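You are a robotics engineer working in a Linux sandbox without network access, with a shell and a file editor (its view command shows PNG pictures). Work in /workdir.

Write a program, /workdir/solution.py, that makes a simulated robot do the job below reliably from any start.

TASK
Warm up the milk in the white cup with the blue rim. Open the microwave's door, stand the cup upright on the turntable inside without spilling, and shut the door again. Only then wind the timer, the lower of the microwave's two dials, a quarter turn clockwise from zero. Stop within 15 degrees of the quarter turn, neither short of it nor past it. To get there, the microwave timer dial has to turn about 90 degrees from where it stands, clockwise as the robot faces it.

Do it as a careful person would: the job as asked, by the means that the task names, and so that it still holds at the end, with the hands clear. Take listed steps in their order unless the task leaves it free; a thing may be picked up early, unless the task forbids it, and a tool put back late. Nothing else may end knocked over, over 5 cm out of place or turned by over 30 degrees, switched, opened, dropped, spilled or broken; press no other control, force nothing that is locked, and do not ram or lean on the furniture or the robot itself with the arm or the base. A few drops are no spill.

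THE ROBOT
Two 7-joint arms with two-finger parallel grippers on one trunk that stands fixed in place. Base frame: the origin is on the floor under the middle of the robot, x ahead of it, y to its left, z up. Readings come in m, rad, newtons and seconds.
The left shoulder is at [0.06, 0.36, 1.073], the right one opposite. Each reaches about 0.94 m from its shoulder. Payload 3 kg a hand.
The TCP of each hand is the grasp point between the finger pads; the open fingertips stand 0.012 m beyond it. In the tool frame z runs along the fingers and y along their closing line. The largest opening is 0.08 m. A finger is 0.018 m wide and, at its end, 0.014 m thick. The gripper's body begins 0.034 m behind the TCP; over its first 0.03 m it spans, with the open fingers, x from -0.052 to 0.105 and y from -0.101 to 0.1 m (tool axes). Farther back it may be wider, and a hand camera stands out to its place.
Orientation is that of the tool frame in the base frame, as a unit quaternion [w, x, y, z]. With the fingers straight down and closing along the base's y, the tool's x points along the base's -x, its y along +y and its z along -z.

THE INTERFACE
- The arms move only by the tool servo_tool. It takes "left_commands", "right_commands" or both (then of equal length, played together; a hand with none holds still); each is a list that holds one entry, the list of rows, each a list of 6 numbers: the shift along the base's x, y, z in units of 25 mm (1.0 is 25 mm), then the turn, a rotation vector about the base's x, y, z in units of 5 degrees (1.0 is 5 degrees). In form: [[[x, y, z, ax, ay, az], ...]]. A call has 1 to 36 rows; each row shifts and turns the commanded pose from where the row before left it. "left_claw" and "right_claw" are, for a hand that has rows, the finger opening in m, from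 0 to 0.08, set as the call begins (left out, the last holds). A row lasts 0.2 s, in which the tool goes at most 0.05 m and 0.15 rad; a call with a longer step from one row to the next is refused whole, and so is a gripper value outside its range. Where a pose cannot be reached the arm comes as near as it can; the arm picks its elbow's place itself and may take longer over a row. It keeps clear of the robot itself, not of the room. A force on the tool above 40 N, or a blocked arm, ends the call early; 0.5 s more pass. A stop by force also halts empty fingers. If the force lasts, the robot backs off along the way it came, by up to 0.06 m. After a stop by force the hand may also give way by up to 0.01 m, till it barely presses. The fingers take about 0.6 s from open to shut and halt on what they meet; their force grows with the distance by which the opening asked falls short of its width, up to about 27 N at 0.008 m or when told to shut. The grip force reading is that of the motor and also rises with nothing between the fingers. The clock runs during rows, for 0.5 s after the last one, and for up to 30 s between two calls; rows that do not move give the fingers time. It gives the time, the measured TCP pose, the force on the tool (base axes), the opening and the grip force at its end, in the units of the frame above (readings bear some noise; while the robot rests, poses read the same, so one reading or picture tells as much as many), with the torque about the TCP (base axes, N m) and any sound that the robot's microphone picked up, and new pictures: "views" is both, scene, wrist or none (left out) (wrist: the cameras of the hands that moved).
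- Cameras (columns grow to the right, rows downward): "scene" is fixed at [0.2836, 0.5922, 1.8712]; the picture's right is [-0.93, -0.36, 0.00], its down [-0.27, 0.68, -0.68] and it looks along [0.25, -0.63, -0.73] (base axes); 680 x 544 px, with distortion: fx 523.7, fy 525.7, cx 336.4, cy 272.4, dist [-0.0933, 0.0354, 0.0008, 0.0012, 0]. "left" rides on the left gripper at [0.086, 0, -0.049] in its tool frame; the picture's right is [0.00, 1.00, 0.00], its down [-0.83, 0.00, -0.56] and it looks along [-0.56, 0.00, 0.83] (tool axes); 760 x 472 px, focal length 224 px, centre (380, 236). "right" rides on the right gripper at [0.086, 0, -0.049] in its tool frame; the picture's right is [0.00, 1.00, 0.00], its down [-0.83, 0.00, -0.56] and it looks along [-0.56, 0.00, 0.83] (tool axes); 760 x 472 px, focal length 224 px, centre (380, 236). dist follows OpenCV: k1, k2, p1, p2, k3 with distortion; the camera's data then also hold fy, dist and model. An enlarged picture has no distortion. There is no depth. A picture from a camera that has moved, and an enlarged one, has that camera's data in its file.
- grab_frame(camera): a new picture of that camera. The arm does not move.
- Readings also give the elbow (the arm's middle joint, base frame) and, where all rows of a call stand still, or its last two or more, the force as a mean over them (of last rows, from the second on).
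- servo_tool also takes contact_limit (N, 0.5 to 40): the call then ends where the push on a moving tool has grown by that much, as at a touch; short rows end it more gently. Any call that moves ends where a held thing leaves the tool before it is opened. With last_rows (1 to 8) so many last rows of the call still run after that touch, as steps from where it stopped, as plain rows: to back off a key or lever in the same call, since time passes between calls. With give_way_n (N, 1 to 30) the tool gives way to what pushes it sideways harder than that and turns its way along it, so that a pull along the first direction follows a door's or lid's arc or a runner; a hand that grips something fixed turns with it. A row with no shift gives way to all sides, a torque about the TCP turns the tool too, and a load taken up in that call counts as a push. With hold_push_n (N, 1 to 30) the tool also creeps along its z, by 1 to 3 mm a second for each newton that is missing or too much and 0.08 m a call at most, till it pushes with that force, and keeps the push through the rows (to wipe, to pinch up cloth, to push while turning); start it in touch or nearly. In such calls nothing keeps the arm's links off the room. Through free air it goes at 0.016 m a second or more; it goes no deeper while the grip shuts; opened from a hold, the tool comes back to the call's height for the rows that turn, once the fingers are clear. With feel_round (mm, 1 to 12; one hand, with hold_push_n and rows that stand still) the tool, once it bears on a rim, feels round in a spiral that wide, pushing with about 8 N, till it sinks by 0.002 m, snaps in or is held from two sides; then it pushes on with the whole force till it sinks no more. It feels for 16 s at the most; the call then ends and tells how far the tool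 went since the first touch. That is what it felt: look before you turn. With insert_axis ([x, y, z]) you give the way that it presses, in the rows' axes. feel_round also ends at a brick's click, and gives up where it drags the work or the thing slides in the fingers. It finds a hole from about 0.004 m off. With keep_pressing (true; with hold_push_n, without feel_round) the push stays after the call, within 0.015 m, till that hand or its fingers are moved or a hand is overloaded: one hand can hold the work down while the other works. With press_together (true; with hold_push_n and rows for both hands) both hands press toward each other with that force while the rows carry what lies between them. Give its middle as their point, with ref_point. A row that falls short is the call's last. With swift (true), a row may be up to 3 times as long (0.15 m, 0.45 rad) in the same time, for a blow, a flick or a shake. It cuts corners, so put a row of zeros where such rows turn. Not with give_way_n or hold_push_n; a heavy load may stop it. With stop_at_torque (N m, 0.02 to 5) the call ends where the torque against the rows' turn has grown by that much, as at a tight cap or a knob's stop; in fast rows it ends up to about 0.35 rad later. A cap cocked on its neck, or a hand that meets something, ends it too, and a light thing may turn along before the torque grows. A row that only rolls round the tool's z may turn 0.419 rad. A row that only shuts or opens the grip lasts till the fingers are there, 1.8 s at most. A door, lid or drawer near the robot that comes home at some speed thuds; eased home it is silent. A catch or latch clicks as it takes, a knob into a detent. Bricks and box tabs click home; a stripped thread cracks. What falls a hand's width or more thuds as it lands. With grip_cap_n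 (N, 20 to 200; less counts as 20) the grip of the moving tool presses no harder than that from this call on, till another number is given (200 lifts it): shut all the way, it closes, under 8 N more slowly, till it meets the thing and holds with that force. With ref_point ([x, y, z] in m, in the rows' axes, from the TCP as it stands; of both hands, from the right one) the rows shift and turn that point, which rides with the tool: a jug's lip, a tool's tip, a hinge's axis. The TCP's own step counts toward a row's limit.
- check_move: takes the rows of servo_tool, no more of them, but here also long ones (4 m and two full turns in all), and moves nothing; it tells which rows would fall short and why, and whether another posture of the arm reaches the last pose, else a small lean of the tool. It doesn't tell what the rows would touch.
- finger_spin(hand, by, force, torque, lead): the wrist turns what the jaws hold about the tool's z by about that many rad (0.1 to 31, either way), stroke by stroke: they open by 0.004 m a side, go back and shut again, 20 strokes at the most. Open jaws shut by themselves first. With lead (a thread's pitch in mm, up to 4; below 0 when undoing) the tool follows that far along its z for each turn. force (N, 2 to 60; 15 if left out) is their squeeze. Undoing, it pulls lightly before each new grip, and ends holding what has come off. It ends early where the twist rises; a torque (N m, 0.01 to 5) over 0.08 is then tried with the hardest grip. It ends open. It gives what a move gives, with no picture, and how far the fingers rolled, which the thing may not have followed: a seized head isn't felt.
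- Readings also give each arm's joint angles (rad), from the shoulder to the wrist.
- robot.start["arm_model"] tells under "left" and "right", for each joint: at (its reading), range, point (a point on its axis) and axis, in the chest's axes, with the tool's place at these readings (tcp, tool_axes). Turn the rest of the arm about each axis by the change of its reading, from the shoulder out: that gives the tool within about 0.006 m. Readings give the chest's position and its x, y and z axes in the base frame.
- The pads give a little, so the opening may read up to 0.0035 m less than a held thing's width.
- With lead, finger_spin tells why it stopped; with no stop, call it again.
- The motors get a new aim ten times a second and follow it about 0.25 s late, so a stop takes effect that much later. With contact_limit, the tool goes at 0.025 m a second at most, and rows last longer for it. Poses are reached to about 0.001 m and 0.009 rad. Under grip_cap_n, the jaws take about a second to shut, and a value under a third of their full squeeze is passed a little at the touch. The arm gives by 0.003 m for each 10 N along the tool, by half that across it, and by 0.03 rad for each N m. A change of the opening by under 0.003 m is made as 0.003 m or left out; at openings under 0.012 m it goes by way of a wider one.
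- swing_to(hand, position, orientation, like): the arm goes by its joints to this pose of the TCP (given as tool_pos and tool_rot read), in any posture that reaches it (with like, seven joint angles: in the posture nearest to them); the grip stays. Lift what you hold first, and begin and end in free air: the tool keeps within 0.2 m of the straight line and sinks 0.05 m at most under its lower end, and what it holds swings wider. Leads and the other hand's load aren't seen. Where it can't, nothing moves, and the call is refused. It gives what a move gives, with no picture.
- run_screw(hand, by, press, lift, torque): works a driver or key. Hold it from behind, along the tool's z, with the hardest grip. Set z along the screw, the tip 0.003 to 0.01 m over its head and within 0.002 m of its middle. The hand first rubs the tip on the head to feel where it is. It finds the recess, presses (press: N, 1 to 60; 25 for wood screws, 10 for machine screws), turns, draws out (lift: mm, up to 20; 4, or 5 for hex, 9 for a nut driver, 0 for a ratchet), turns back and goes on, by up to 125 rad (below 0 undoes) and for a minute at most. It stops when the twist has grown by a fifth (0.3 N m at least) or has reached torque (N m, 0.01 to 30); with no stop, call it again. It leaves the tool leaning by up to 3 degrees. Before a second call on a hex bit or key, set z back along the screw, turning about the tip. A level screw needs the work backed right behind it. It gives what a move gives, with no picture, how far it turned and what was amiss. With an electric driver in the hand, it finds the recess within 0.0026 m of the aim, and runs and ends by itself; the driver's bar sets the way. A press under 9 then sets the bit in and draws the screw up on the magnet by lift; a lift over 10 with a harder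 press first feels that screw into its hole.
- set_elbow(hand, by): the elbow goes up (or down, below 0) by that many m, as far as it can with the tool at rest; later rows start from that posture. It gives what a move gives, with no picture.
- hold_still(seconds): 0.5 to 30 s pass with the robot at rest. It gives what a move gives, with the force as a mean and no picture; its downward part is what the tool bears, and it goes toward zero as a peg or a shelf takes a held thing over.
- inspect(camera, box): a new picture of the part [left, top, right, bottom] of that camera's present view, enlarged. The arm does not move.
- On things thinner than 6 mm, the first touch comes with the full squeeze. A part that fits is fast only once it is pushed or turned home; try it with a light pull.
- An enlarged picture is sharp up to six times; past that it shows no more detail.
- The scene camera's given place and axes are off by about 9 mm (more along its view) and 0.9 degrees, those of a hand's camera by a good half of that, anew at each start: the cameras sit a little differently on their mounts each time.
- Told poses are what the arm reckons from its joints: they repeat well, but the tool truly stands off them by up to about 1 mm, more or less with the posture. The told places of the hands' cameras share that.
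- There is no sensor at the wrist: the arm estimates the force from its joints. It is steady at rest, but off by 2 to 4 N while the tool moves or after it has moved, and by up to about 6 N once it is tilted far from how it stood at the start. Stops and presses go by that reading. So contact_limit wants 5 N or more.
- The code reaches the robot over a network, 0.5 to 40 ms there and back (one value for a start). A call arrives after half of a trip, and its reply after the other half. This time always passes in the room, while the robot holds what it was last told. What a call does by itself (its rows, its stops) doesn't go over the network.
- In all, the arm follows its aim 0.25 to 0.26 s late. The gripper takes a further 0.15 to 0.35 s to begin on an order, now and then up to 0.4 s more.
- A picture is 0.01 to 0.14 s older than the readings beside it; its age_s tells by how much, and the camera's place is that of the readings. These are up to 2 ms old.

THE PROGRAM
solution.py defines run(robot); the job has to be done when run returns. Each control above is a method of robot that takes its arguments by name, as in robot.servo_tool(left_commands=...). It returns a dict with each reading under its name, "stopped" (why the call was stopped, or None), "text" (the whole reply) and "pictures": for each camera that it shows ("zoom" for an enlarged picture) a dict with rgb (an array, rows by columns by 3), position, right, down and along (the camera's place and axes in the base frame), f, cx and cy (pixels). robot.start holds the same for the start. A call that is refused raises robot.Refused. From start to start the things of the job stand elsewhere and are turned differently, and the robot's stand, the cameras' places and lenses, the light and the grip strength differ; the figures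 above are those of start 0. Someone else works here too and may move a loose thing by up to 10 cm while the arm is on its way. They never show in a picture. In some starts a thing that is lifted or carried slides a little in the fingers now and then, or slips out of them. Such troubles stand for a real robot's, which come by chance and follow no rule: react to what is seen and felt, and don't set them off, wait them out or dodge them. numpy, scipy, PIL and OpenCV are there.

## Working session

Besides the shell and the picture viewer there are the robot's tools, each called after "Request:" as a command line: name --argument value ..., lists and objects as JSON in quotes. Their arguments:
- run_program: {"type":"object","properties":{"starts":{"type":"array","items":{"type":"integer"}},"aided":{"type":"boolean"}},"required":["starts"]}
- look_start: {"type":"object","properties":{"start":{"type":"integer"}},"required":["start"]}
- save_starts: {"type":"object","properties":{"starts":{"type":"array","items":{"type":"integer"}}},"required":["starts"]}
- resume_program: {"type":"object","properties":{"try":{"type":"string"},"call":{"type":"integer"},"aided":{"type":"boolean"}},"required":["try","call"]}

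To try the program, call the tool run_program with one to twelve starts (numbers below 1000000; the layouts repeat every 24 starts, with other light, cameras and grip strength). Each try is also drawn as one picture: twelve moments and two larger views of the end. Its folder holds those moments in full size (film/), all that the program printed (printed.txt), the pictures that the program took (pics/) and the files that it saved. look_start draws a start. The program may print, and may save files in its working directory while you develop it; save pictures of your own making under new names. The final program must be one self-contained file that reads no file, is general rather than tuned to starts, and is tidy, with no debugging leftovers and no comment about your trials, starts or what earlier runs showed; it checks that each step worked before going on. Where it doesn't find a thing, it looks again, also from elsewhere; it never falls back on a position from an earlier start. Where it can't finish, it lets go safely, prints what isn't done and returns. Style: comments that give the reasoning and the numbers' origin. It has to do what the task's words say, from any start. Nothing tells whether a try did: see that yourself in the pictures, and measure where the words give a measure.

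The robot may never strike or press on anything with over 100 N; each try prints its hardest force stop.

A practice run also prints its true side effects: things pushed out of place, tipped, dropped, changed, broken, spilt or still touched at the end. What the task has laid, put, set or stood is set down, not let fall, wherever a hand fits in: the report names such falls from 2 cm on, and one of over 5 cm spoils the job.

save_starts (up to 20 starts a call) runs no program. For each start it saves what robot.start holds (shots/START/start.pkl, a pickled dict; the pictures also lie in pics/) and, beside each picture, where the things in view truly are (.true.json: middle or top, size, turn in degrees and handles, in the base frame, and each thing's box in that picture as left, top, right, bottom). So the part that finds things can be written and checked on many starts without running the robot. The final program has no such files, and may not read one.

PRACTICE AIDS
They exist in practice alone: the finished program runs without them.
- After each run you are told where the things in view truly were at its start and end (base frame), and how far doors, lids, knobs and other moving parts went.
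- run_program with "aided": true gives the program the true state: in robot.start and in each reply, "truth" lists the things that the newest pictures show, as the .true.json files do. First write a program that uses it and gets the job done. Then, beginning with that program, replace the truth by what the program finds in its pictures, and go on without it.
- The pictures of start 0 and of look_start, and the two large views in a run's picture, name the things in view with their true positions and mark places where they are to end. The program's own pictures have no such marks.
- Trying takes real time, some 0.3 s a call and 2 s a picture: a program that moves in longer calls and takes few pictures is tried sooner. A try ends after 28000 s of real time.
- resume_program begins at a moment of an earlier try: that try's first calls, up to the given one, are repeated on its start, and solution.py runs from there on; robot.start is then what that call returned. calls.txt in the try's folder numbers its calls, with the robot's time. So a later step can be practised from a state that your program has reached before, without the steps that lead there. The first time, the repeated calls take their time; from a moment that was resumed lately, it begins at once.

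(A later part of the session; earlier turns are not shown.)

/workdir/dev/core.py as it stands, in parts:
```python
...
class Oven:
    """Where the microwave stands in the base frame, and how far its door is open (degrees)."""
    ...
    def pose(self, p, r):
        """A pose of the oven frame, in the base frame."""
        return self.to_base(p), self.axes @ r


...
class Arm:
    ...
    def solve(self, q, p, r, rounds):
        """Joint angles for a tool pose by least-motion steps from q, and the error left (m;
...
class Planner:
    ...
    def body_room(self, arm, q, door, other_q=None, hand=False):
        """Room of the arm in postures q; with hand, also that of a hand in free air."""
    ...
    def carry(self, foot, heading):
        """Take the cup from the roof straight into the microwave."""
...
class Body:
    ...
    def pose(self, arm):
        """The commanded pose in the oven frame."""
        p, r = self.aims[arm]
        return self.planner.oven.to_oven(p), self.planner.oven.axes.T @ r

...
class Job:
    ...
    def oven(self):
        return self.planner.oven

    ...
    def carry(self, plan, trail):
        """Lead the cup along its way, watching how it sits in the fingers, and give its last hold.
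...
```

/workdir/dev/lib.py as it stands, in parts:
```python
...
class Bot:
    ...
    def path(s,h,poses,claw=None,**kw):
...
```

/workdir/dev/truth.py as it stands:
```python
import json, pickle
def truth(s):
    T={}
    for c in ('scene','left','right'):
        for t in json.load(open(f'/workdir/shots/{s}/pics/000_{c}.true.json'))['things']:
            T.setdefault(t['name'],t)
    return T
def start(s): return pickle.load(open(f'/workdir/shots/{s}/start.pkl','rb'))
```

```bash
cd /workdir && cat src/62_cup.py; 
```

```text
# ---------------------------------------------------------------------------------------------
# Seeing the cup: its rim is a blue ring, 5 mm thick.
# ---------------------------------------------------------------------------------------------
RIM_RADIUS, RIM_Z = 0.0325, 0.0598   # the ring's middle line
RIM_BLUE = 0.12                      # a third of what the rim shows in daylight


def blue_lines(shot, near):
    """How much bluer each pixel is than its surroundings, for lines up to 8 mm wide at the
    distance of this point. Darkness counts a little too: the microwave's lamp is yellow."""
    size = int(np.clip(0.004 * shot.f / max(shot.local(near)[2], 0.05), 2, 25))
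    blue = cv2.GaussianBlur(np.log(shot.rgb[..., 2] + 10) - 1.2 * np.log(shot.rgb[..., 0] + 10), (0, 0), 0.7)
    return cv2.morphologyEx(blue, cv2.MORPH_TOPHAT, cv2.getStructuringElement(cv2.MORPH_ELLIPSE, (2 * size + 1,) * 2))


def rim_lines(shot, feet, axes, n):
    """Pixels (..., n, 2) along the rim of cups with these feet, and there the step in the
    picture that leads 1 m outward across it."""
    local = shot.local(feet[..., None, :] + ring(RIM_RADIUS, RIM_Z, n) @ inverse(axes))
    rays = local / np.linalg.norm(local, axis=-1, keepdims=True)
    across = np.cross(np.roll(local, -1, -2) - np.roll(local, 1, -2), rays)
    across /= np.linalg.norm(across, axis=-1, keepdims=True) + 1e-12
    pixels = shot.flatten(local)
    return pixels, (shot.flatten(local + 1e-3 * across) - pixels) * 1e3


def rim_score(shot, feet, axes):
    """The share of each cup's rim that is bluer than what lies to either side of it."""
    pixels, step = rim_lines(shot, feet, axes, 30)
    blur = np.clip(0.001 * np.median(np.linalg.norm(step, axis=-1)), 0.5, 4)
    blue = cv2.GaussianBlur(blue_lines(shot, feet.mean(0) + RIM_Z * UP), (0, 0), blur)
    on, inner, outer = (shot.at(blue, pixels + k * step) for k in (0, -0.005, 0.005))
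    return (shot.holds(pixels) * np.clip((on - np.maximum(inner, outer)) / RIM_BLUE, 0, 1)).mean(-1)


def find_rim(shot, blue, foot, axes, reach):
    """Look across the rim, reach (m) to either side, for the blue band. Gives its pixels, the
    steps across it, and where it was found, in 40 stretches that each span its paint's pattern."""
    pixels, step = rim_lines(shot, foot, axes, 160)
    offsets = np.arange(-reach - 0.006, reach + 0.0061, 0.00025)
    lines = pixels[:, None] + offsets[:, None] * step[:, None]
    profile, seen = (uniform_filter1d(a, 9, axis=0, mode="wrap")[::4] for a in (
        shot.at(blue, lines), shot.holds(lines).astype(float)))
    band, side = uniform_filter1d(profile, 19, axis=1), uniform_filter1d(profile, 7, axis=1)
    ridge = (band - np.maximum(np.roll(side, 16, 1), np.roll(side, -16, 1)))[:, 24:-24]
    ridge = gaussian_filter1d(ridge, 1.5, axis=1, mode="nearest")
    k = ridge.argmax(1)
    good = (ridge.max(1) > 0.4 * RIM_BLUE) & (seen[np.arange(40), k + 24] > 0.99) & (k > 0) & (k < ridge.shape[1] - 1)
    return pixels[::4] + offsets[k + 24, None] * step[::4], step[::4], good


def fit_rim(shot, place, spread, reaches):
    """Fit the figures v of place(v), which gives the cup's foot and axes; they are expected
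    within their spread of zero. Gives v and the share of the rim that fits to a millimetre."""
    def errors(v):
        miss = rim_lines(shot, *place(v), 40)[0] - found
        return ((miss * step).sum(1) / (step * step).sum(1))[good]

    v = np.zeros(len(spread))
    blue = blue_lines(shot, place(v)[0] + RIM_Z * UP)
    for reach in reaches:
        found, step, good = find_rim(shot, blue, *place(v), reach)
        v = least_squares(lambda v: np.r_[tame(errors(v), 0.25 * reach) / 0.0005, v / spread], v,
                          x_scale=spread, max_nfev=12).x
    return v, (np.abs(errors(v)) < 0.001).sum() / 40


def standing_cup(shot, oven, feet):
    """The likeliest of these places (oven frame) for an upright cup, refined, and its share."""
    foot = feet[rim_score(shot, oven.to_base(feet), oven.axes).argmax()]
    v, share = fit_rim(shot, lambda v: (oven.to_base(foot + np.r_[v, 0]), oven.axes), np.full(2, 0.01), (0.005, 0.002))
    return foot + np.r_[v, 0], share


HEADINGS = np.arange(-180.0, 180.0, 2.0)


def handle_scores(shot, oven, foot):
    """For each heading, the evidence for the handle's outline: edges that run along it count
    for it, and bare picture against it, by the length in view (m). What the cup hides is left out."""
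    eye = oven.to_oven(shot.place()) - foot
    bends = handle_line(HEADINGS)
    t = np.linspace(0.25, 0.75, 2)[:, None, None, None]
    middle = np.concatenate(bends[:, :-1] + t * np.diff(bends, axis=1), 1)
    along = np.tile(np.diff(bends, axis=1), (1, 2, 1)) / 2
    rays = (eye - middle) / np.linalg.norm(eye - middle, axis=-1, keepdims=True)
    across = np.cross(along, rays)
    length = np.linalg.norm(across, axis=-1)
    across /= length[..., None] + 1e-12

    scale = shot.f / np.linalg.norm(eye)
    image = cv2.GaussianBlur(np.log(shot.rgb + 10), (0, 0), max(0.0004 * scale, 0.7))
    slopes = [np.gradient(image[..., c])[::-1] for c in (0, 2)]
    total = np.zeros(len(HEADINGS))
    for side in (-1, 1):
        edge = middle + side * HANDLE_RADIUS * across
        sight = edge[..., None, :] + np.linspace(0, 0.08, 17)[:, None] * rays[..., None, :]
        hidden = ((np.linalg.norm(sight[..., :2], axis=-1) < CUP_RADIUS + 0.001) & (sight[..., 2] < CUP_HEIGHT + 0.001)).any(-1)
        pixels, beside, ahead = (shot.project(oven.to_base(foot + p)) for p in (edge, edge + 0.001 * across, edge + along))
        tangent = (ahead - pixels) / (np.linalg.norm(ahead - pixels, axis=-1, keepdims=True) + 1e-9)
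        fit = 0
        for k in (-0.7, 0, 0.7):
            for gx, gy in slopes:
                gx, gy = (shot.at(g, pixels + k * (beside - pixels)) * 0.001 * scale for g in (gx, gy))
                cross, run = gx * tangent[..., 1] - gy * tangent[..., 0], gx * tangent[..., 0] + gy * tangent[..., 1]
                fit = np.maximum(fit, cross ** 2 / (cross ** 2 + 6 * run ** 2 + 0.03 ** 2))
        total += (length * ~hidden * shot.sees(pixels) * (fit - 0.55)).sum(1)
    return total


def held_cup(tool, hold):
    """The foot and axes of the cup that a tool at this pose has in that hold."""
    axes = tool[1] @ aim(0.0, hold[0], hold[1]).T
    return tool[0] + axes @ (hold[3], 0, -hold[2]), axes


def fit_hold(shot, tool, hold):
    """How the cup sits in the fingers, between which it can slide down and out. Gives the hold
    and the share of the rim that fits, which is small if the cup hangs askew."""
    def place(v, begin):
        foot, axes = held_cup(tool, begin + (v[0], 0, v[1], v[2]))
        return foot + v[3] * axes[:, 1], axes

    near = hold + grid([0], [0], np.arange(-0.008, 0.019, 0.002), np.arange(-0.010, 0.017, 0.002))
    feet, axes = (np.array(a) for a in zip(*(held_cup(tool, h) for h in near)))
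    sides = np.array([-0.002, 0, 0.002])[:, None, None] * axes[..., 1]
    score = rim_score(shot, (feet + sides).reshape(-1, 3), np.tile(axes, (3, 1, 1))).reshape(3, -1).max(0)
    # A tilt of the rim looks much like a shift, so the fit is allowed very little of it.
    fits = [(begin, *fit_rim(shot, lambda v: place(v, begin), np.array([0.5, 0.006, 0.006, 0.003]), (0.004, 0.002, 0.002)))
            for begin in (hold, near[score.argmax()])]
    begin, v, share = fits[int(fits[1][2] > fits[0][2] + 0.1)]
    return begin + (0, 0, v[1], v[2]), share
```

```bash
cd /workdir && cat src/70_job.py; cat dev/lg.sh dev/build.sh dev/build_log.sh
```

```text
# ---------------------------------------------------------------------------------------------
# The job.
# ---------------------------------------------------------------------------------------------
FRONT = grid((0, 0.1), (-0.46, 0), (0.87, ROOF_Z))          # corners of what to enlarge on
ROUND_CUP = grid((-0.06, 0.06), (-0.06, 0.06), (0, CUP_HEIGHT))
ROUND_DIAL = TIMER + grid((-0.034, 0), (-0.035, 0.035), (-0.035, 0.035))
# Places for the cup's foot, 3 mm apart: half the width of its blue rim.
ROOF_FEET = grid(np.arange(0, 0.34, 0.003), np.arange(-0.47, 0.02, 0.003), [ROOF_Z])
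CAVITY_FEET = grid(np.arange(0.03, 0.3, 0.003), np.arange(-0.3, -0.06, 0.003), [PLATE[2]])
NEARBY = grid(*[np.arange(-0.03, 0.031, 0.003)] * 2, [0])
STROKE = 52.0     # degrees: the most that the hand turns the timer in one hold
# The timer runs back by 0.3 degrees a second, so it loses about 2 degrees between two holds and
# about 4 while the hand is taken away at the end.
STROKE_LOSS, WOUND = 2.0, 94.0


class Job:
    def __init__(self, robot):
        self.robot = robot
        self.planner = Planner(robot.start)
        self.body = Body(robot, self.planner)
        self.arms = self.planner.arms
        self.mounts = [np.zeros(6), np.zeros(6)]
        self.survey = []   # pictures of the shut microwave
        self.cup_inside, self.grips = False, 0

    @property
    def oven(self):
        return self.planner.oven

    # Looking.
    def shot(self, arm, points=None):
        """A picture from this hand's camera; with points (oven frame), enlarged on them."""
        if points is None:
            picture = self.robot.grab_frame(camera=arm.side)["pictures"][arm.side]
        else:
            p, r = self.body.measured(arm)
            local = ((self.oven.to_base(points) - p) @ r - CAMERA_AT) @ CAMERA_AXES
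            parts = 0.5 + FOCAL * local[:, :2] / np.maximum(local[:, 2:], 0.01) / FRAME_SIZE
            low, high = np.clip(parts.min(0) - 0.02, 0, 1), np.clip(parts.max(0) + 0.02, 0, 1)
            half = max((high - low).max() / 2, 1 / 12)   # sharp up to six times
            middle = np.clip((low + high) / 2, half, 1 - half)
            box = np.round([(middle - half) * FRAME_SIZE, (middle + half) * FRAME_SIZE])
            picture = self.robot.inspect(camera=arm.side, box=box.astype(int).ravel().tolist())["pictures"]["zoom"]
        return Shot(picture, self.body.gap(arm), self.mounts[self.arms.index(arm)])

    def view(self, arms, target, views, earlier):
        """Take one of these arms to where its camera sees the target, from a side as far as may
        be from the earlier yaws, to which the new one is added. Gives the arm, if it got there."""
        apart = np.abs(views[:, 1:2] - earlier).min(1, initial=45)
        cost = views[:, 0] + 0.002 * np.abs(views[:, 1]) - 0.004 * views[:, 2] - 0.01 * apart
        folding = {arm: 0.3 * self.body.from_park(self.planner.other(arm)) for arm in arms}
        plan = best(self.planner.look(arm, self.body.joints(arm), target, np.c_[views, cost + folding[arm]]) for arm in arms)
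        if plan is None:
            return None
        earlier.append(plan.view[1])
        return plan.arm if self.body.travel(plan) else None

    def ready(self, make_plan, what):
        """Plan a step and go to where it begins; anew, if the arm ends in a posture that won't do."""
        for _ in range(4):
            plan = make_plan()
            if plan and self.body.travel(plan):
                return plan
        raise Stuck(f"neither arm has a clear way to {what}")

    # The microwave's place.
    def refit(self):
        self.planner.oven, shares = fit_oven(self.survey, self.oven, self.mounts, (0.02, 0.008, 0.003, 0.002))
        return shares

    def sight_oven(self):
        """Find the microwave without moving through the room: the hands only turn where they are."""
        wide = []
        for turned in (0, 35, -70):
            for arm in self.arms:
                if turned:
                    self.body.play(arm, np.tile((0, 0, 0, 0, 0, turned / 5 / 14), (14, 1)))
                wide.append(self.shot(arm))
            for guess in guess_ovens(wide):
                self.planner.oven = guess
                self.survey = [self.shot(arm, FRONT) for arm in self.arms]
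                if self.refit().max() > 0.5:
                    return
                self.mounts[0][:] = self.mounts[1][:] = 0
        self.planner.oven = None
        raise Stuck("the microwave is not in sight")

    def find_oven(self):
        """Two views from each hand, one of them aslant, tell the microwave's place from the
        errors of the cameras' mounts."""
        self.sight_oven()
        above = grid((0.3, 0.38, 0.46), np.arange(-45, 46, 15), (30, 40), [0])
        aslant = grid((0.3, 0.38, 0.46), np.arange(-50, 51, 10), (15, 25), (-60, 0, 60))
        for arm in self.arms:
            yaws, good = [], 0
            for views in (above, aslant) * 2:
                if good < 2 and self.view([arm], np.array([0.0, -0.22, 1.03]), views, yaws):
                    self.survey.append(self.shot(arm, FRONT))
                    good += self.refit()[-1] > 0.5
        if (self.refit() > 0.5).sum() < 3:
            raise Stuck("the microwave is not seen well enough to work on it")

    # The door and the timer.
    def seize(self, arm, pose, width):
        """Feel the way to a part of the microwave and shut the fingers on it."""
        return (self.body.move(arm, [pose], CREEP, contact_limit=10)
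                and abs(self.body.grip(arm, 0) - width) < 0.005)

    def see_door(self, arm, doubt):
        """Believe a picture that shows the door more than doubt degrees from where it is reckoned
        to be. Tells whether the picture shows the door at all."""
        angle, share = door_angle(self.shot(arm), self.oven)
        if share > 0.4 and abs(angle - self.oven.door) > doubt:
            self.oven.door = max(angle, 0.0)
        return share > 0.4

    def find_door(self):
        views, yaws = grid((0.3, 0.38), np.arange(-75, 76, 15) - self.oven.door, (25, 40), [0]), []
        for _ in range(3):
            arm = self.view(self.arms, door_axes(self.oven.door) @ (0.0, -0.17, 1.0), views, yaws)
            if arm and self.see_door(arm, 0):
                return
        raise Stuck("the door is neither felt nor seen")

    def swing_door(self, end):
        """One hold on the door, which may take it only part of the way."""
        def swing(a, b, speed, **options):
            return self.body.trace(arm, lambda t: door_pose(a + t * (b - a), plan.slants, plan.hold), speed, **options)

        plan = self.ready(lambda: self.planner.door(self.oven.door, end), "the door")
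        arm, begin, width, felt = plan.arm, self.oven.door, plan.hold[6], False
        if begin == 0 < end:   # this near view of the window tells most about the hand that is to grip
            self.survey.append(self.shot(arm))
            self.refit()
        self.body.grip(arm, DOOR_GAP)
        if self.seize(arm, door_pose(np.float64(begin), plan.slants, plan.hold), width):
            if plan.end > 0:
                swing(begin, plan.end, 0.12)
                felt = abs(self.body.gap(arm) - width) < 0.005
            elif swing(begin, min(begin, 4.0), 0.12):
                # The last 4 degrees are eased home, and 0.4 more (2 mm) make sure of the latch.
                swing(min(begin, 4.0), -0.4, CREEP, contact_limit=15)
                felt = "click" in self.body.now["text"]
            p = self.body.pose(arm)[0]
            self.oven.door = max(wrap(deg(np.arctan2(plan.hold[1], plan.hold[0]) - np.arctan2(p[1], p[0]))), 0.0)
        self.body.grip(arm, DOOR_GAP)
        self.body.move(arm, [backed(self.body.pose(arm), 0.08)], CALM)
        self.body.grip(arm, FULL_OPEN)
        if not self.see_door(arm, 3 if felt else 0) and not felt:
            self.find_door()

    def move_door(self, end, within):
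        for _ in range(5):
            self.swing_door(end)
            if abs(self.oven.door - end) < within:
                return
        raise Stuck(f"the door stays at {self.oven.door:.0f} degrees")

    def read_timer(self, plan, reckoned):
        """The timer's turn by eye, once a picture agrees with the reckoning or with another picture."""
        seen = [reckoned]
        for roll in (None, STROKE / 2, 0.0, STROKE):
            if roll is not None:
                self.body.move(plan.arm, [off_dial(dial_pose(plan.begin + roll, plan.pitch))], BRISK)
            angle, contrast = dial_angle(self.shot(plan.arm, ROUND_DIAL), self.oven)
            if contrast > 1.5:
                if np.abs(np.subtract(seen, angle)).min() < 8:
                    return angle
                seen.append(angle)
        return reckoned

    def wind_timer(self):
        plan = self.ready(lambda: self.planner.dial(STROKE), "the timer")
        arm, angle = plan.arm, 0.0
        self.body.grip(arm, DIAL_GAP)
        for _ in range(6):
            angle = self.read_timer(plan, angle)
            missing = WOUND - angle
            if abs(missing) < 6:
                return
            by = missing / np.ceil(abs(missing) / (STROKE - STROKE_LOSS)) + STROKE_LOSS
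            begin = plan.begin + (STROKE - by) / 2
            first = dial_pose(begin, plan.pitch)
            if self.body.move(arm, [off_dial(first)], BRISK) and self.seize(arm, first, DIAL_WIDTH):
                self.body.trace(arm, lambda t: dial_pose(begin + by * t, plan.pitch), CALM)
                angle += deg(rotvec(self.body.pose(arm)[1] @ first[1].T)[0]) - STROKE_LOSS
            self.body.grip(arm, DIAL_GAP)
            self.body.move(arm, [off_dial(self.body.pose(arm))], CALM)
        raise Stuck(f"the timer stands at about {angle:.0f} degrees")

    # The cup.
    def see_cup(self, arm, feet):
        """The cup's foot among these places, first roughly and then enlarged; its share; the picture."""
        foot, _ = standing_cup(self.shot(arm, feet + CUP_HEIGHT * UP), self.oven, feet)
        shot = self.shot(arm, foot + ROUND_CUP)
        return *standing_cup(shot, self.oven, foot + NEARBY), shot

    def find_cup(self):
        """Look from one side after another till two pictures agree on where the cup stands.
        Gives its foot and the heading of its handle."""
        for feet in (CAVITY_FEET, ROOF_FEET) if self.cup_inside else (ROOF_FEET, CAVITY_FEET):
            target, distances = np.array([0.12, *feet.mean(0)[1:]]), (0.3, 0.36)
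            yaws, sightings = [], []
            for _ in range(4):
                views = grid(distances, np.arange(-60, 61, 15), (18, 26, 34, 42), [0])
                arm = self.view(self.arms, target + 0.04 * UP, views, yaws)
                if arm is None:
                    continue
                foot, share, shot = self.see_cup(arm, feet)
                if share > 0.4:
                    scores = handle_scores(shot, self.oven, foot)
                    for other, more in sightings:
                        if np.linalg.norm(foot - other) < 0.008:
                            return (foot + other) / 2, HEADINGS[(scores + more).argmax()]
                    sightings.append((foot, scores))
                    target, distances = foot, (0.2, 0.26, 0.32)
        raise Stuck("the cup is not seen standing on the microwave or in it")

    def still_there(self, arm, foot):
        """Whether the cup stands where it was found. The open fingers have 6 mm to spare on either
        side. The rim is seen to 5 mm at worst, so along the line of sight a flat view tells less,
        and one from the rim's own height nothing."""
        shot = self.shot(arm, foot + ROUND_CUP)
        sight = foot + RIM_Z * UP - self.oven.to_oven(shot.place())
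        slope = -sight[2] / np.linalg.norm(sight)
        seen, share = standing_cup(shot, self.oven, foot + NEARBY)
        along, across, _ = np.abs((seen - foot) @ turn("z", np.arctan2(sight[1], sight[0])))
        return slope < 0.15 or share > 0.25 and across < 0.007 and along < max(0.007, 0.005 / slope)

    def take(self, plan, foot, trail):
        """Close in on the cup, looking at each stop whether someone has moved it, and grip it."""
        for pose in approach(foot, plan.yaw, plan.hold):
            arrived = self.body.move(plan.arm, [pose], CALM)
            if not (arrived and self.still_there(plan.arm, foot)):
                return False
            trail.append(pose)
        return abs(self.body.grip(plan.arm, 0) - 2 * RIM_RADIUS) < 0.005

    def has_cup(self, arm):
        return self.body.gap(arm) > CUP_RADIUS

    def see_hold(self, arm, expected):
        """How the cup sits in the fingers, and the share of its rim that fits."""
        if expected[1] == 180:   # the camera is under the rim, and only the fingers tell of the cup
            return expected, 1.0
        return fit_hold(self.shot(arm), self.body.measured(arm), expected)

    def cross(self, arm, poses, trail):
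        """From the roof's edge to the turntable's in one sweep, as nothing bears a cup that slips
        in between. If the arm is hindered, the cup goes back to the roof."""
        poses = [self.body.pose(arm)] + poses
        arrived = self.body.move(arm, poses[1:], BRISK)
        behind = poses if arrived else passed(poses, self.body.pose(arm)[0])
        trail[:] = behind[1:]
        if not arrived and self.has_cup(arm):
            self.body.move(arm, behind[::-1], CALM)
        return arrived

    def carry(self, plan, trail):
        """Lead the cup along its way, watching how it sits in the fingers, and give its last hold.
        While it is still over the roof, a slide that is seen or felt is worth a fresh grip."""
        arm, slide, gap, poses = plan.arm, np.zeros(4), self.body.gap(plan.arm), []
        first, _ = self.see_hold(arm, plan.hold)   # slides count from here, which cancels the camera's error
        for foot, yaw in plan.way:
            hold, low = plan.hold + slide, foot[2] < CEILING_Z
            poses.append(cup_pose(np.r_[foot[:2], PLATE[2] + cavity_lift(hold)] if low else foot, yaw, hold))
            if foot[0] < 0:
                continue
            if len(poses) > 1:
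                arrived = self.cross(arm, poses, trail)
            else:
                arrived = self.body.move(arm, poses, GENTLE if low else CALM)
                trail += poses * arrived
            poses = []
            if not (arrived and self.has_cup(arm)):
                break
            seen, share = self.see_hold(arm, first + slide)
            slide = seen - first if share > 0.4 else slide
            # The opening reads steady to 0.1 mm for as long as the cup keeps its seat.
            loose = share <= 0.4 or np.abs(slide).max() > 0.005 or abs(self.body.gap(arm) - gap) > 0.0004
            if loose and not low and self.grips < 7:
                break
        return plan.hold + slide

    def set_down(self, arm, hold):
        """Lower the cup till it is felt to stand, or to 3 mm under where it should."""
        for _ in range(2):
            p, r = self.body.pose(arm)
            foot, _ = held_cup((p, r), hold)
            level = COUNTER_Z if foot[0] < 0.02 else ROOF_Z if foot[2] > CEILING_Z else PLATE[2]
            if foot[2] > level + 0.002:
                self.body.move(arm, [(p + (level - 0.003 - foot[2]) * UP, r)], 0.006, contact_limit=5)
        self.body.grip(arm, FULL_OPEN)

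    def move_cup(self, plan, foot):
        """Take the cup along one plan's way, and bring the empty hand back into free air by the
        trail of poses on which it came. Tells whether the cup was seen on the turntable meanwhile."""
        arm, trail, placed = plan.arm, [], False
        if self.take(plan, foot, trail):
            self.grips += 1
            hold = self.carry(plan, trail)
            if self.has_cup(arm):
                self.set_down(arm, hold)
            foot, axes = held_cup(self.body.pose(arm), hold)
            if foot[2] > CEILING_Z:
                trail = approach(foot, deg(np.arctan2(axes[1, 0], axes[0, 0])), hold)[:3]
        else:
            self.body.grip(arm, FULL_OPEN)
        self.cup_inside = foot[2] < CEILING_Z
        for p, r in trail[::-1]:
            self.body.move(arm, [(p, r)], CALM)
            if self.cup_inside and not placed and p[0] < foot[0] - 0.04 and p[2] < CEILING_Z:
                seen, share, _ = self.see_cup(arm, CAVITY_FEET)
                placed = share > 0.4 and np.linalg.norm(seen - PLATE) < ON_PLATE
        if self.body.gap(arm) < FULL_OPEN - 0.003:   # fingers that have lost the cup open only now, clear of it
            self.body.grip(arm, FULL_OPEN)
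        return placed

    def put_cup_in(self):
        """Rounds of finding the cup and moving it. If it is moved or slips, that costs one more."""
        for _ in range(12):
            foot, heading = self.find_cup()
            if np.linalg.norm(foot - PLATE) < ON_PLATE or self.move_cup(
                    self.ready(lambda: self.planner.cup(foot, heading), "the cup"), foot):
                self.planner.more = TIMER_BOX   # the roof is free now
                return
        raise Stuck("the cup does not get onto the turntable")

    def withdraw(self):
        return all([self.body.park(arm) for arm in sorted(self.arms, key=self.body.from_park, reverse=True)])


def run(robot):
    job = Job(robot)
    steps = [("find the microwave", job.find_oven),
             ("open the door", lambda: job.move_door(WIDE_OPEN, within=3)),
             ("stand the cup on the turntable", job.put_cup_in),
             ("shut the door", lambda: job.move_door(0.0, within=1)),
             ("wind the timer", job.wind_timer)]
    try:
        while steps:
            steps[0][1]()
            steps.pop(0)
    except Stuck as why:   # every step lets go of what it holds before it gives up
        print(f"Stopped: {why}. Not done: {', '.join(name for name, _ in steps)}.")
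    if job.oven and not job.withdraw():
        print("The hands are empty, but an arm could not be folded away.")
    if not steps:
        print("The milk is in the microwave, the door is shut and the timer is wound.")
# usage: lg.sh run from to  (log without still rows)
cut -c1-${W:-190} /workdir/runs/$1/log.txt | sed 's/np.float64//g; s/array//g' | grep -v "^      play" | sed -n "${2:-1},${3:-999}p"
cd /workdir; cat src/*.py > dev/core.py; cp dev/core.py solution.py
cd /workdir; cat src/*.py > dev/core.py; cat dev/core.py dev/log_job.py > solution.py
```

```bash
cd /workdir && cat dev/log_job.py; sh dev/lg.sh 018_start76 | head -150
```

```text
import pickle, time, io, contextlib, traceback
np.set_printoptions(precision=4,suppress=True,linewidth=220)
T={}; LAST={}; CNT=[0]
class Proxy:
    def __init__(s,r): s.r=r; s.start=r.start; s.Refused=r.Refused; s.note(r.start)
    def note(s,r):
        for t in r.get('truth') or []: T[t['name']]=t
        for k,v in (r.get('pictures') or {}).items(): LAST['pic']=v
        return r
    def __getattr__(s,n):
        f=getattr(s.r,n)
        return lambda **k:(n=='set_elbow' and print('      set_elbow',k),s.note(f(**k)))[1]
def t_oven():
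    t=T['microwave timer dial']; D=T['microwave door']
    return Oven(D['pivot'][0],D['pivot'][1],0,deg(np.arctan2(t['axis'][1],t['axis'][0])))
def t_cup(o):
    if 'coffee cup' not in T: return np.full(3,np.nan),np.nan,np.nan
    c=T['coffee cup']; a=rad(c['yaw']); ax=np.array(c['centre'])-.016*np.array([np.cos(a),np.sin(a),0]); ax[2]=c['foot_top_z'][0]
    return o.to_oven(ax),round(wrap(c['yaw']-o.yaw)),c['tilt']
def tv(n): return T[n]['now'] if n in T else None
def hook(cls,name,after=None,before=None):
    f=getattr(cls,name) if cls else globals()[name]
    def g(*a,**k):
        if before: before(*a,**k)
        t=time.process_time(); r=f(*a,**k); LAST['dt']=time.process_time()-t
        if after: after(r,*a,**k)
        return r
    if cls: setattr(cls,name,g)
    else: globals()[name]=g
def l_play(r,s,arm,rows,claw=None,**o):
    l=s.now; h=arm.side; o_=s.planner.oven
    print('      play',len(rows),'t',l['time_s'],h,o_.to_oven(np.array(l[h+'_tool_pos'])) if o_ else '','F',l[h+'_ft_force'],'T',l[h+'_wrist_torque'],'gap',l[h+'_finger_gap'],l[h+'_grip_force'],('STOP '+r) if r else '',[x for x in l['text'].split('\n') if 'heard' in x] or '')
hook(Body,'play',l_play)
hook(Body,'hop',lambda r,s,arm,q,w: r or print('      HOP FAILED',s.astray(arm,q).round(3),arm.side,s.joints(arm),q,s.now['stopped']))
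hook(Body,'reach',lambda r,s,arm,q: print('      reach',arm.side,'' if r else 'REACH FAILED','t',s.now['time_s'],s.joints(arm),'astray %.3f'%s.astray(arm,q),'cpu %.1f'%LAST['dt']))
hook(Body,'travel',lambda r,s,p: r or print('   TRAVEL FAILED'))
hook(Body,'trace',lambda r,s,*a,**k: r or k.get('contact_limit') in (5,15) or print('   TRACE FAILED'))
def S(p):
    if p is None: return 'NONE'
    return p.arm.side+' room %.2f '%p.room+' '.join('%s=%s'%(k,np.round(v,3)) for k,v in p.__dict__.items() if k in ('hold','slants','end','pitch','begin','yaw','gate_yaw','spot','spot_yaw','view'))+' cpu %.1f'%LAST['dt']
for n in ('door','dial','carry','stage','onward'): hook(Planner,n,lambda r,*a,n=n,**k: print('plan',n,S(r)))
def l_shot(r,s,arm,points=None):
    import inspect as I
    name=[f.function for f in I.stack(0) if f.function not in('g','l_shot','<listcomp>','<lambda>')][0]
    CNT[0]+=1; LAST['job']=s
    if SAVE: pickle.dump(dict(pic=LAST['pic'],side=arm.side,truth=dict(T),now={k:v for k,v in s.body.now.items() if k not in('pictures','truth')},oven=s.oven and np.r_[s.oven.origin,s.oven.yaw,s.oven.door],mounts=[m.copy() for m in s.mounts]),open(f'{CNT[0]:03d}_{name.replace("_","")}.pkl','wb'))
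hook(Job,'shot',l_shot)
hook(Job,'view',lambda r,s,arms,target,views,earlier: print('   view',r and r.side,earlier))
def l_refit(r,s):
    e=''
    if 'microwave timer dial' in T and 'microwave door' in T:
        o=t_oven(); key=np.array([[*BAR,1.07],TIMER,PLATE]); e=((o.to_oven(s.oven.to_base(key))-key)*1000).ravel().round(1),round(s.oven.yaw-o.yaw,2)
    print('refit',r.round(2),s.oven.origin,round(s.oven.yaw,2),e)
hook(Job,'refit',l_refit)
hook(None,'door_angle',lambda r,*a: print('   door seen %.1f share %.2f'%r,'true',tv('microwave door')))
hook(None,'dial_angle',lambda r,*a: print('   dial seen %.1f contrast %.2f'%r,'true',tv('microwave timer dial')))
def l_stand(r,shot,o,feet):
    f,h,tilt=t_cup(o); e=o.to_oven(shot.place())-r[0]-.06*UP
    print('   cup seen',r[0],'share %.2f'%r[1],'err',((r[0]-f)[:2]*1000).round(1),'elev %.0f dist %.2f'%(deg(np.arcsin(e[2]/np.linalg.norm(e))),np.linalg.norm(e)),'n',len(feet),'true head',h,'tilt',tilt,'#',CNT[0])
hook(None,'standing_cup',l_stand)
hook(Job,'find_cup',lambda r,s: print('found',r,'true',t_cup(s.oven)))
hook(Job,'still_there',lambda r,*a: r or print('   NOT THERE'))
def l_hold(r,shot,tool,hold):
    o=LAST['job'].oven; f,h,tilt=t_cup(o); fw=tool[1][:,2]*(1,1,0); fw/=np.linalg.norm(fw); fb=o.to_base(f)
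    print('   hold',(r[0][2:]*1000).round(1),'share %.2f'%r[1],'true',np.round([1000*(tool[0][2]-fb[2]),1000*(fb-tool[0])@fw],1),'tilt',tilt,'foot',f,'#',CNT[0])
hook(None,'fit_hold',l_hold)
hook(Job,'take',lambda r,*a: print('take',r))
hook(Job,'move_cup',lambda r,s,*a: print('move_cup',r,'t',s.body.now['time_s']))
hook(Job,'swing_door',lambda r,s,*a: print('door now',s.oven.door,'t',s.body.now['time_s']))
hook(Job,'seize',lambda r,s,*a: r or print('   SEIZE FAILED'))
SAVE=True
_run=run
def run(robot):
    with open('log.txt','w') as f, contextlib.redirect_stdout(f):
        try: _run(Proxy(robot))
        except Exception: print(traceback.format_exc())
    L=open('log.txt').read().split('\n')
    print('\n'.join([x[:150] for x in L if 'FAILED' in x or 'NOT THERE' in x or 'left the tool' in x][:6]+L[-4:])[-900:] if 'Error' in ''.join(L[-4:]) or len([x for x in L if 'FAILED' in x or 'NOT THERE' in x or 'left the tool' in x]) else L[-2])
refit [1. 1.] [0.6944 0.2247 0.0001] 0.08 (([2.8, 6.6, 0.1, 3. , 6.7, 0.1, 2.6, 7. , 0.1]), (0.08))
      reach right  t 7.1 [-1.15  -0.353 -0.038  2.002 -0.01   1.695 -0.283] astray 0.005 cpu 0.0
      reach left  t 11.9 [ 1.079 -0.148 -0.131  2.499 -1.915  1.028 -0.759] astray 0.003 cpu 0.0
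   view left [(0.0)]
refit [1. 1. 1.] [0.6929 0.2191 0.0001] -0.12 (([0.2, 1.2, 0.1, 0.1, 1.1, 0.1, 0.5, 0.7, 0.1]), (-0.12))
      reach left  t 15.3 [ 1.079  0.461  0.063  1.655 -1.323  1.567 -1.955] astray 0.001 cpu 0.0
   view left [(0.0), (50.0)]
refit [1.   1.   1.   0.75] [0.6948 0.2183 0.0001] -0.42 (([ 0.5,  0.6,  0.1, -0.1,  0.3,  0.1,  1.5, -1. ,  0.1]), (-0.42))
      reach left  t 25.1 [-1.154 -0.351 -0.035  2.002 -0.01   1.698 -0.283] astray 0.004 cpu 0.6
      reach right  t 30.6 [ 0.436 -0.229  0.407  2.409 -1.627  0.731 -1.021] astray 0.001 cpu 0.0
   view right [(0.0)]
refit [1.   1.   1.   0.75 1.  ] [ 0.6949  0.2182 -0.0001] -0.67 (([-0.8,  0.7, -0.1, -1.7,  0.2, -0.1,  0.8, -1.9, -0.1]), (-0.67))
      reach right  t 34.5 [ 0.326  0.387  0.897  1.943 -1.606  1.616 -1.888] astray 0.002 cpu 0.0
   view right [(0.0), (-40.0)]
refit [1.   1.   1.   0.76 1.   1.  ] [ 0.6943  0.2181 -0.0008] -0.29 (([ 0.7,  0.3, -0.8,  0.2,  0.1, -0.8,  1.4, -0.8, -0.8]), (-0.29))
refit [1.   1.   1.   0.76 1.   1.  ] [ 0.6943  0.2181 -0.0008] -0.29 (([ 0.7,  0.3, -0.8,  0.2,  0.1, -0.8,  1.4, -0.8, -0.8]), (-0.29))
plan door left room 0.95 hold=[ -0.037  -0.317   1.069   0.     55.    180.      0.012] slants=[  0. -15.] end=99.0 cpu 0.6
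      reach right  t 43.1 [-1.127 -0.347 -0.058  1.997 -0.014  1.703 -0.279] astray 0.007 cpu 0.4
      reach left  t 50.5 [ 0.801  0.271 -0.045  1.702 -0.569  0.785  1.086] astray 0.002 cpu 0.5
refit [1.  1.  1.  0.7 1.  1.  1. ] [ 0.6944  0.2191 -0.0007] -0.23 (([ 1.1,  1.3, -0.7,  0.7,  1.1, -0.7,  1.6,  0.4, -0.7]), (-0.23))
   door seen 98.9 share 0.68 true 99.8
door now 99.0 t 78.3
      reach left  t 81.7 [ 0.717 -0.154 -0.265  2.075 -1.438  0.197 -1.674] astray 0.001 cpu 0.0
   view left [(-15.0)]
   cup seen [ 0.0523 -0.397   1.13  ] share 0.78 err [-0.2  2.7] elev 33 dist 0.32 n 18696 true head 113 tilt 0 # 11
   cup seen [ 0.0524 -0.3967  1.13  ] share 1.00 err [-0.2  2.9] elev 33 dist 0.32 n 441 true head 113 tilt 0 # 12
      reach left  t 85.8 [ 1.033  0.599 -0.035  1.265 -1.389  1.204 -1.344] astray 0.005 cpu 0.5
   view left [(-15.0), (15.0)]
   cup seen [ 0.0553 -0.3976  1.13  ] share 0.88 err [2.8 2. ] elev 28 dist 0.18 n 18696 true head 113 tilt 0 # 13
   cup seen [ 0.055  -0.3968  1.13  ] share 1.00 err [2.4 2.8] elev 28 dist 0.18 n 441 true head 113 tilt 0 # 14
found (([ 0.0537, -0.3968,  1.13  ]), (112.0)) true (([ 0.0525, -0.3997,  1.1307]), 113, 0)
plan carry right room 0.95 hold=[18.     0.     0.046  0.006] yaw=52.5 spot=[ 0.18  -0.181  0.912] spot_yaw=-10.0 gate_yaw=10.0 cpu 0.3
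      reach left  t 98.1 [-1.152 -0.351 -0.04   2.    -0.009  1.702 -0.288] astray 0.005 cpu 0.6
      reach right  t 110.0 [-1.321  1.396  1.833  2.084 -1.051  0.461 -3.389] astray 0.001 cpu 0.6
   TRAVEL FAILED
plan carry right room 0.95 hold=[18.     0.     0.046  0.006] yaw=52.5 spot=[ 0.18  -0.181  0.912] spot_yaw=-10.0 gate_yaw=10.0 cpu 0.3
      reach right  t 111.8 [-1.325  1.398  1.834  2.087 -1.049  0.463 -3.391] astray 0.002 cpu 0.0
   TRAVEL FAILED
plan carry right room 0.95 hold=[18.     0.     0.046  0.006] yaw=52.5 spot=[ 0.18  -0.181  0.912] spot_yaw=-10.0 gate_yaw=10.0 cpu 0.4
      reach right  t 113.0 [-1.325  1.398  1.834  2.086 -1.049  0.463 -3.391] astray 0.002 cpu 0.0
   TRAVEL FAILED
plan carry right room 0.35 hold=[26.     0.     0.043  0.008] yaw=60.0 spot=[ 0.141 -0.158  0.912] spot_yaw=0.0 gate_yaw=0.0 cpu 0.3
plan stage right room 0.88 hold=[ 52.    180.      0.053   0.   ] yaw=70.0 end=-10.0 cpu 2.3
      set_elbow {'hand': 'right', 'by': -0.04923976835738375}
      reach right  t 125.5 [-0.585  0.232  0.696  1.513  0.483  1.192 -1.262] astray 0.002 cpu 0.4
   cup seen [ 0.0524 -0.4034  1.13  ] share 1.00 err [-0.1 -3.8] elev 14 dist 0.17 n 441 true head 113 tilt 0 # 15
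   cup seen [ 0.0537 -0.4083  1.13  ] share 0.62 err [ 1.2 -8.6] elev 8 dist 0.15 n 441 true head 113 tilt 0 # 16
   cup seen [ 0.0613 -0.4195  1.13  ] share 0.40 err [  8.8 -19.9] elev 1 dist 0.12 n 441 true head 113 tilt 0 # 17
   cup seen [ 0.0524 -0.4014  1.13  ] share 0.30 err [-0.1 -1.7] elev -18 dist 0.10 n 441 true head 113 tilt 0 # 18
take True
move_cup False t 154.5
      reach right  t 161.5 [ 0.771  0.454  0.213  1.248 -1.29   1.468 -1.489] astray 0.003 cpu 0.6
   view right [(-30.0)]
   cup seen [ 0.0864 -0.1804  1.13  ] share 0.93 err [3.2 0.9] elev 48 dist 0.25 n 18696 true head 28 tilt 0 # 19
   cup seen [ 0.0862 -0.1803  1.13  ] share 1.00 err [3. 1.] elev 48 dist 0.25 n 441 true head 28 tilt 0 # 20
      reach right  t 165.2 [ 0.599 -0.244 -0.04   2.145 -1.344  0.29  -1.702] astray 0.005 cpu 0.0
   view right [(-30.0), (15.0)]
   cup seen [ 0.0856 -0.1801  1.13  ] share 0.82 err [2.4 1.2] elev 40 dist 0.30 n 18696 true head 28 tilt 0 # 21
   cup seen [ 0.0856 -0.1798  1.13  ] share 1.00 err [2.4 1.5] elev 40 dist 0.30 n 441 true head 28 tilt 0 # 22
found (([ 0.0859, -0.1801,  1.13  ]), (28.0)) true (([ 0.0832, -0.1813,  1.1307]), 28, 0)
plan carry right room 0.99 hold=[18.     0.     0.046  0.006] yaw=15.0 spot=[ 0.18  -0.181  0.912] spot_yaw=-10.0 gate_yaw=-10.0 cpu 4.0
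      reach right  t 176.8 [ 1.663  0.469 -1.408  1.874 -0.909 -0.159 -1.789] astray 0.005 cpu 0.6
   cup seen [ 0.0857 -0.1796  1.13  ] share 1.00 err [2.5 1.7] elev 53 dist 0.19 n 441 true head 28 tilt 0 # 23
   cup seen [ 0.0861 -0.1797  1.13  ] share 0.97 err [2.8 1.6] elev 43 dist 0.14 n 441 true head 28 tilt 0 # 24
   cup seen [ 0.0854 -0.1797  1.13  ] share 1.00 err [2.2 1.6] elev 53 dist 0.11 n 441 true head 28 tilt 0 # 25
   cup seen [ 0.0853 -0.1803  1.13  ] share 0.55 err [2.1 1. ] elev 76 dist 0.09 n 441 true head 28 tilt 0 # 26
take True
   hold [44.  5.] share 0.80 true [45.5  3.7] tilt 0 foot [ 0.0832 -0.1813  1.1307] # 27
   hold [43.8  5. ] share 0.80 true [45.7  3.7] tilt 0 foot [ 0.0832 -0.1803  1.1357] # 28
   hold [43.8  5.1] share 0.80 true [44.9  3.6] tilt 0 foot [ 0.0822 -0.1803  1.1367] # 29
   hold [43.6  4.9] share 0.80 true [45.5  3.8] tilt 0 foot [ 0.0826 -0.2206  1.1407] # 30
   hold [44.4  4.9] share 0.75 true [46.   3.6] tilt 0 foot [ 0.0574 -0.1907  0.9237] # 31
   hold [44.6  5.4] share 0.78 true [45.7  3.9] tilt 0 foot [ 0.1284 -0.1725  0.9247] # 32
   hold [44.6  5.6] share 0.75 true [45.9  3.8] tilt 0 foot [ 0.1774 -0.1813  0.9247] # 33
   cup seen [ 0.1797 -0.1813  0.912 ] share 0.57 err [ 2.3 -1. ] elev 55 dist 0.12 n 7200 true head 3 tilt 0 # 34
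   cup seen [ 0.1796 -0.18    0.912 ] share 0.97 err [2.2 0.2] elev 55 dist 0.12 n 441 true head 3 tilt 0 # 35
move_cup True t 221.2
plan door left room 1.03 hold=[ -0.037  -0.317   1.069   0.     55.    180.      0.012] slants=[0. 0.] end=0.0 cpu 0.3
      reach right  t 232.0 [-1.159 -0.349 -0.035  2.    -0.009  1.702 -0.291] astray 0.004 cpu 0.7
      reach left  t 237.3 [-0.223 -0.579 -0.059  2.496  0.518  1.513 -2.108] astray 0.001 cpu 0.0
   door seen -0.4 share 1.00 true 0.0
door now 0.0 t 264.4
plan dial left room 1.40 pitch=0.0 begin=-26.0 cpu 0.2
      reach left  t 273.0 [ 0.937  0.73   0.035  1.67  -2.059  1.187 -0.201] astray 0.002 cpu 0.7
   dial seen 0.0 contrast 2.64 true 0.0
   dial seen 48.0 contrast 7.69 true 47.6
   dial seen 89.0 contrast 5.90 true 89.4
      reach left  t 322.8 [-1.162 -0.353 -0.031  2.004 -0.007  1.695 -0.288] astray 0.004 cpu 0.5
The milk is in the microwave, the door is shut and the timer is wound.
```

```bash
cd /workdir && cat dev/t2.py; sh dev/build.sh; cat > dev/h1.py <<'E'
import sys; sys.path.insert(0,'dev')
from core import *
from truth import start
np.set_printoptions(precision=3,suppress=True,linewidth=200)
P=Planner(start(4)); P.oven=Oven(0.6944,0.2191,-0.0007,-0.23); P.oven.door=99.
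plan=P.carry(np.array([0.0537,-0.3968,1.13]),112.)
print(plan.arm.side,plan.room,plan.q,plan.yaw)
for q0 in (plan.q,np.array([-1.321,1.396,1.833,2.084,-1.051,0.461,-3.389])):
    q=q0[None].copy(); arm=plan.arm
    for i,(p,r) in enumerate(zip(*P.oven.pose(*plan.path))):
        new,e=arm.solve(q,p,r,3)
        print(i,new[0],'err %.4f step %.2f room %.2f'%(e[0],np.abs(new-q).max(),P.body_room(arm,new,99.)[0])); q=new
    print()
E
python dev/h1.py | head -44
```

```text
import sys,time; sys.path.insert(0,'/workdir/dev')
import core as C
from core import *; from layouts import *
np.set_printoptions(precision=3,suppress=True,linewidth=200)
def chain(P,foot,hd,rng=None):
    out=[]
    for k in range(8):
        p=P.cup(foot,hd)
        if p is None: return False,' '.join(out)+' NONE at %s %d'%(foot[:2],hd)
        if hasattr(p,'spot'): return True,' '.join(out+['carry %s%.2f p%d off%.3f'%(p.arm.side[0].upper(),p.room,p.hold[0],np.linalg.norm(p.spot-PLATE))])
        hd=wrap(hd+p.end-p.yaw); foot=p.way[-1][0]*(1,1,0)+ROOF_Z*UP
        if rng is not None: hd+=rng.normal(0,2); foot=foot+np.r_[rng.normal(0,.002,2),0]
        out.append('st %s%.2f p%d/%d ->%d;'%(p.arm.side[0].upper(),p.room,p.hold[0],p.hold[2]*1000,hd))
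    return False,' '.join(out)+' LOOP'
if __name__=='__main__':
  n=int(sys.argv[1])
  for s in map(int,sys.argv[2:]):
    rng=np.random.default_rng(s+1000*n)
    o,cup,hd=layout(s)
    for k in range(n+1):
        if k%4==0:
            P=Planner(start(s)); P.rng=np.random.default_rng(k); P.oven=Oven(*(np.array(o)+(k>0)*rng.normal(0,1,4)*(.002,.002,0,.1))); P.oven.door=99.+(k>0)*rng.uniform(-1,.6)
        t=time.time(); foot=P.oven.to_oven(cup); h=wrap(hd)
        if k:
            while True:
                a=rng.uniform(0,7); f=foot+rng.uniform(.02,.1)*np.array([np.cos(a),np.sin(a),0])
                if .06<f[0]<.30 and -.42<f[1]<-.035: break
            foot=f; h=wrap(h+rng.uniform(-20,20))
        ok,txt=chain(P,foot,h,rng)
        print('OK ' if ok else 'BAD',s,k,foot[:2],round(h),txt,'%.0fs'%(time.time()-t),flush=True)
right 0.9872674345970154 [-1.305  1.449  1.854  2.075 -1.124  0.509 -3.349] 52.5
0 [-1.305  1.449  1.854  2.075 -1.124  0.509 -3.349] err 0.0000 step 0.00 room 1.39
1 [-1.299  1.462  1.794  2.093 -1.165  0.46  -3.349] err 0.0000 step 0.06 room 1.33
2 [-1.289  1.475  1.732  2.103 -1.208  0.412 -3.348] err 0.0000 step 0.06 room 1.27
3 [-1.198  1.445  1.703  2.031 -1.23   0.381 -3.319] err 0.0000 step 0.09 room 1.42
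4 [-1.057  1.412  1.66   1.91  -1.251  0.348 -3.289] err 0.0000 step 0.14 room 1.58
5 [-1.056  1.408  1.67   1.905 -1.244  0.357 -3.289] err 0.0000 step 0.01 room 1.60
6 [-1.056  1.408  1.67   1.905 -1.244  0.357 -3.289] err 0.0000 step 0.00 room 1.60
7 [-1.056  1.408  1.67   1.905 -1.244  0.357 -3.289] err 0.0000 step 0.00 room 1.60
8 [-1.056  1.408  1.67   1.905 -1.244  0.357 -3.289] err 0.0000 step 0.00 room 1.60
9 [-1.023  1.258  1.58   1.882 -1.382  0.23  -3.023] err 0.0000 step 0.27 room 2.30
10 [-0.968  1.082  1.473  1.828 -1.581  0.123 -2.66 ] err 0.0000 step 0.36 room 2.33
11 [-0.906  0.965  1.408  1.761 -1.863  0.116 -2.242] err 0.0000 step 0.42 room 2.41
12 [-0.874  0.964  1.443  1.746 -2.058  0.243 -2.009] err 0.0000 step 0.23 room 2.48
13 [-0.837  0.961  1.471  1.749 -2.157  0.381 -1.872] err 0.0000 step 0.14 room 2.54
14 [-0.79   0.944  1.479  1.748 -2.204  0.513 -1.771] err 0.0000 step 0.13 room 2.59
15 [-0.729  0.921  1.473  1.739 -2.22   0.641 -1.695] err 0.0000 step 0.13 room 2.79
16 [-0.656  0.9    1.456  1.717 -2.216  0.766 -1.637] err 0.0000 step 0.13 room 3.23
17 [-0.569  0.886  1.43   1.681 -2.203  0.891 -1.594] err 0.0000 step 0.12 room 3.27
18 [-0.471  0.881  1.397  1.628 -2.185  1.013 -1.563] err 0.0000 step 0.12 room 3.22
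19 [-0.552  0.815  1.454  1.762 -2.162  1.047 -1.5  ] err 0.0000 step 0.13 room 3.50
20 [-0.634  0.755  1.525  1.882 -2.133  1.076 -1.443] err 0.0000 step 0.12 room 3.65
21 [-0.721  0.703  1.611  1.992 -2.099  1.105 -1.394] err 0.0000 step 0.11 room 3.81
22 [-0.811  0.664  1.713  2.093 -2.064  1.136 -1.353] err 0.0000 step 0.10 room 3.99
23 [-0.77   0.668  1.642  2.126 -2.12   1.138 -1.281] err 0.0000 step 0.07 room 3.71
24 [-0.719  0.678  1.564  2.152 -2.178  1.148 -1.212] err 0.0000 step 0.08 room 3.42
25 [-0.661  0.697  1.482  2.172 -2.239  1.166 -1.148] err 0.0000 step 0.08 room 3.12
26 [-0.599  0.727  1.399  2.185 -2.302  1.19  -1.09 ] err 0.0000 step 0.08 room 2.80
27 [-0.538  0.766  1.318  2.19  -2.365  1.219 -1.039] err 0.0000 step 0.08 room 2.49
28 [-0.478  0.813  1.24   2.188 -2.428  1.249 -0.993] err 0.0000 step 0.08 room 2.17
29 [-0.433  0.86   1.197  2.087 -2.448  1.213 -1.036] err 0.0000 step 0.10 room 2.07
30 [-0.387  0.91   1.161  1.979 -2.464  1.175 -1.08 ] err 0.0000 step 0.11 room 1.99
31 [-0.339  0.963  1.13   1.864 -2.476  1.135 -1.127] err 0.0000 step 0.12 room 1.93
32 [-0.29   1.019  1.104  1.739 -2.485  1.09  -1.178] err 0.0000 step 0.12 room 1.89
33 [-0.247  1.068  1.086  1.63  -2.49   1.052 -1.221] err 0.0000 step 0.11 room 1.86
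34 [-0.2    1.119  1.071  1.511 -2.492  1.01  -1.269] err 0.0000 step 0.12 room 1.85
35 [-0.162  1.17   1.06   1.39  -2.492  0.958 -1.317] err 0.0000 step 0.12 room 1.54
36 [-0.115  1.228  1.052  1.251 -2.488  0.901 -1.374] err 0.0000 step 0.14 room 1.11

0 [-1.323  1.392  1.833  2.084 -1.051  0.463 -3.385] err 0.0000 step 0.00 room 1.32
1 [-1.314  1.402  1.772  2.102 -1.09   0.411 -3.385] err 0.0000 step 0.06 room 1.31
2 [-1.3    1.411  1.71   2.113 -1.13   0.359 -3.386] err 0.0000 step 0.06 room 1.31
3 [-1.208  1.379  1.676  2.04  -1.147  0.327 -3.358] err 0.0000 step 0.09 room 1.45
4 [-1.064  1.345  1.626  1.92  -1.163  0.293 -3.328] err 0.0000 step 0.14 room 1.60
```

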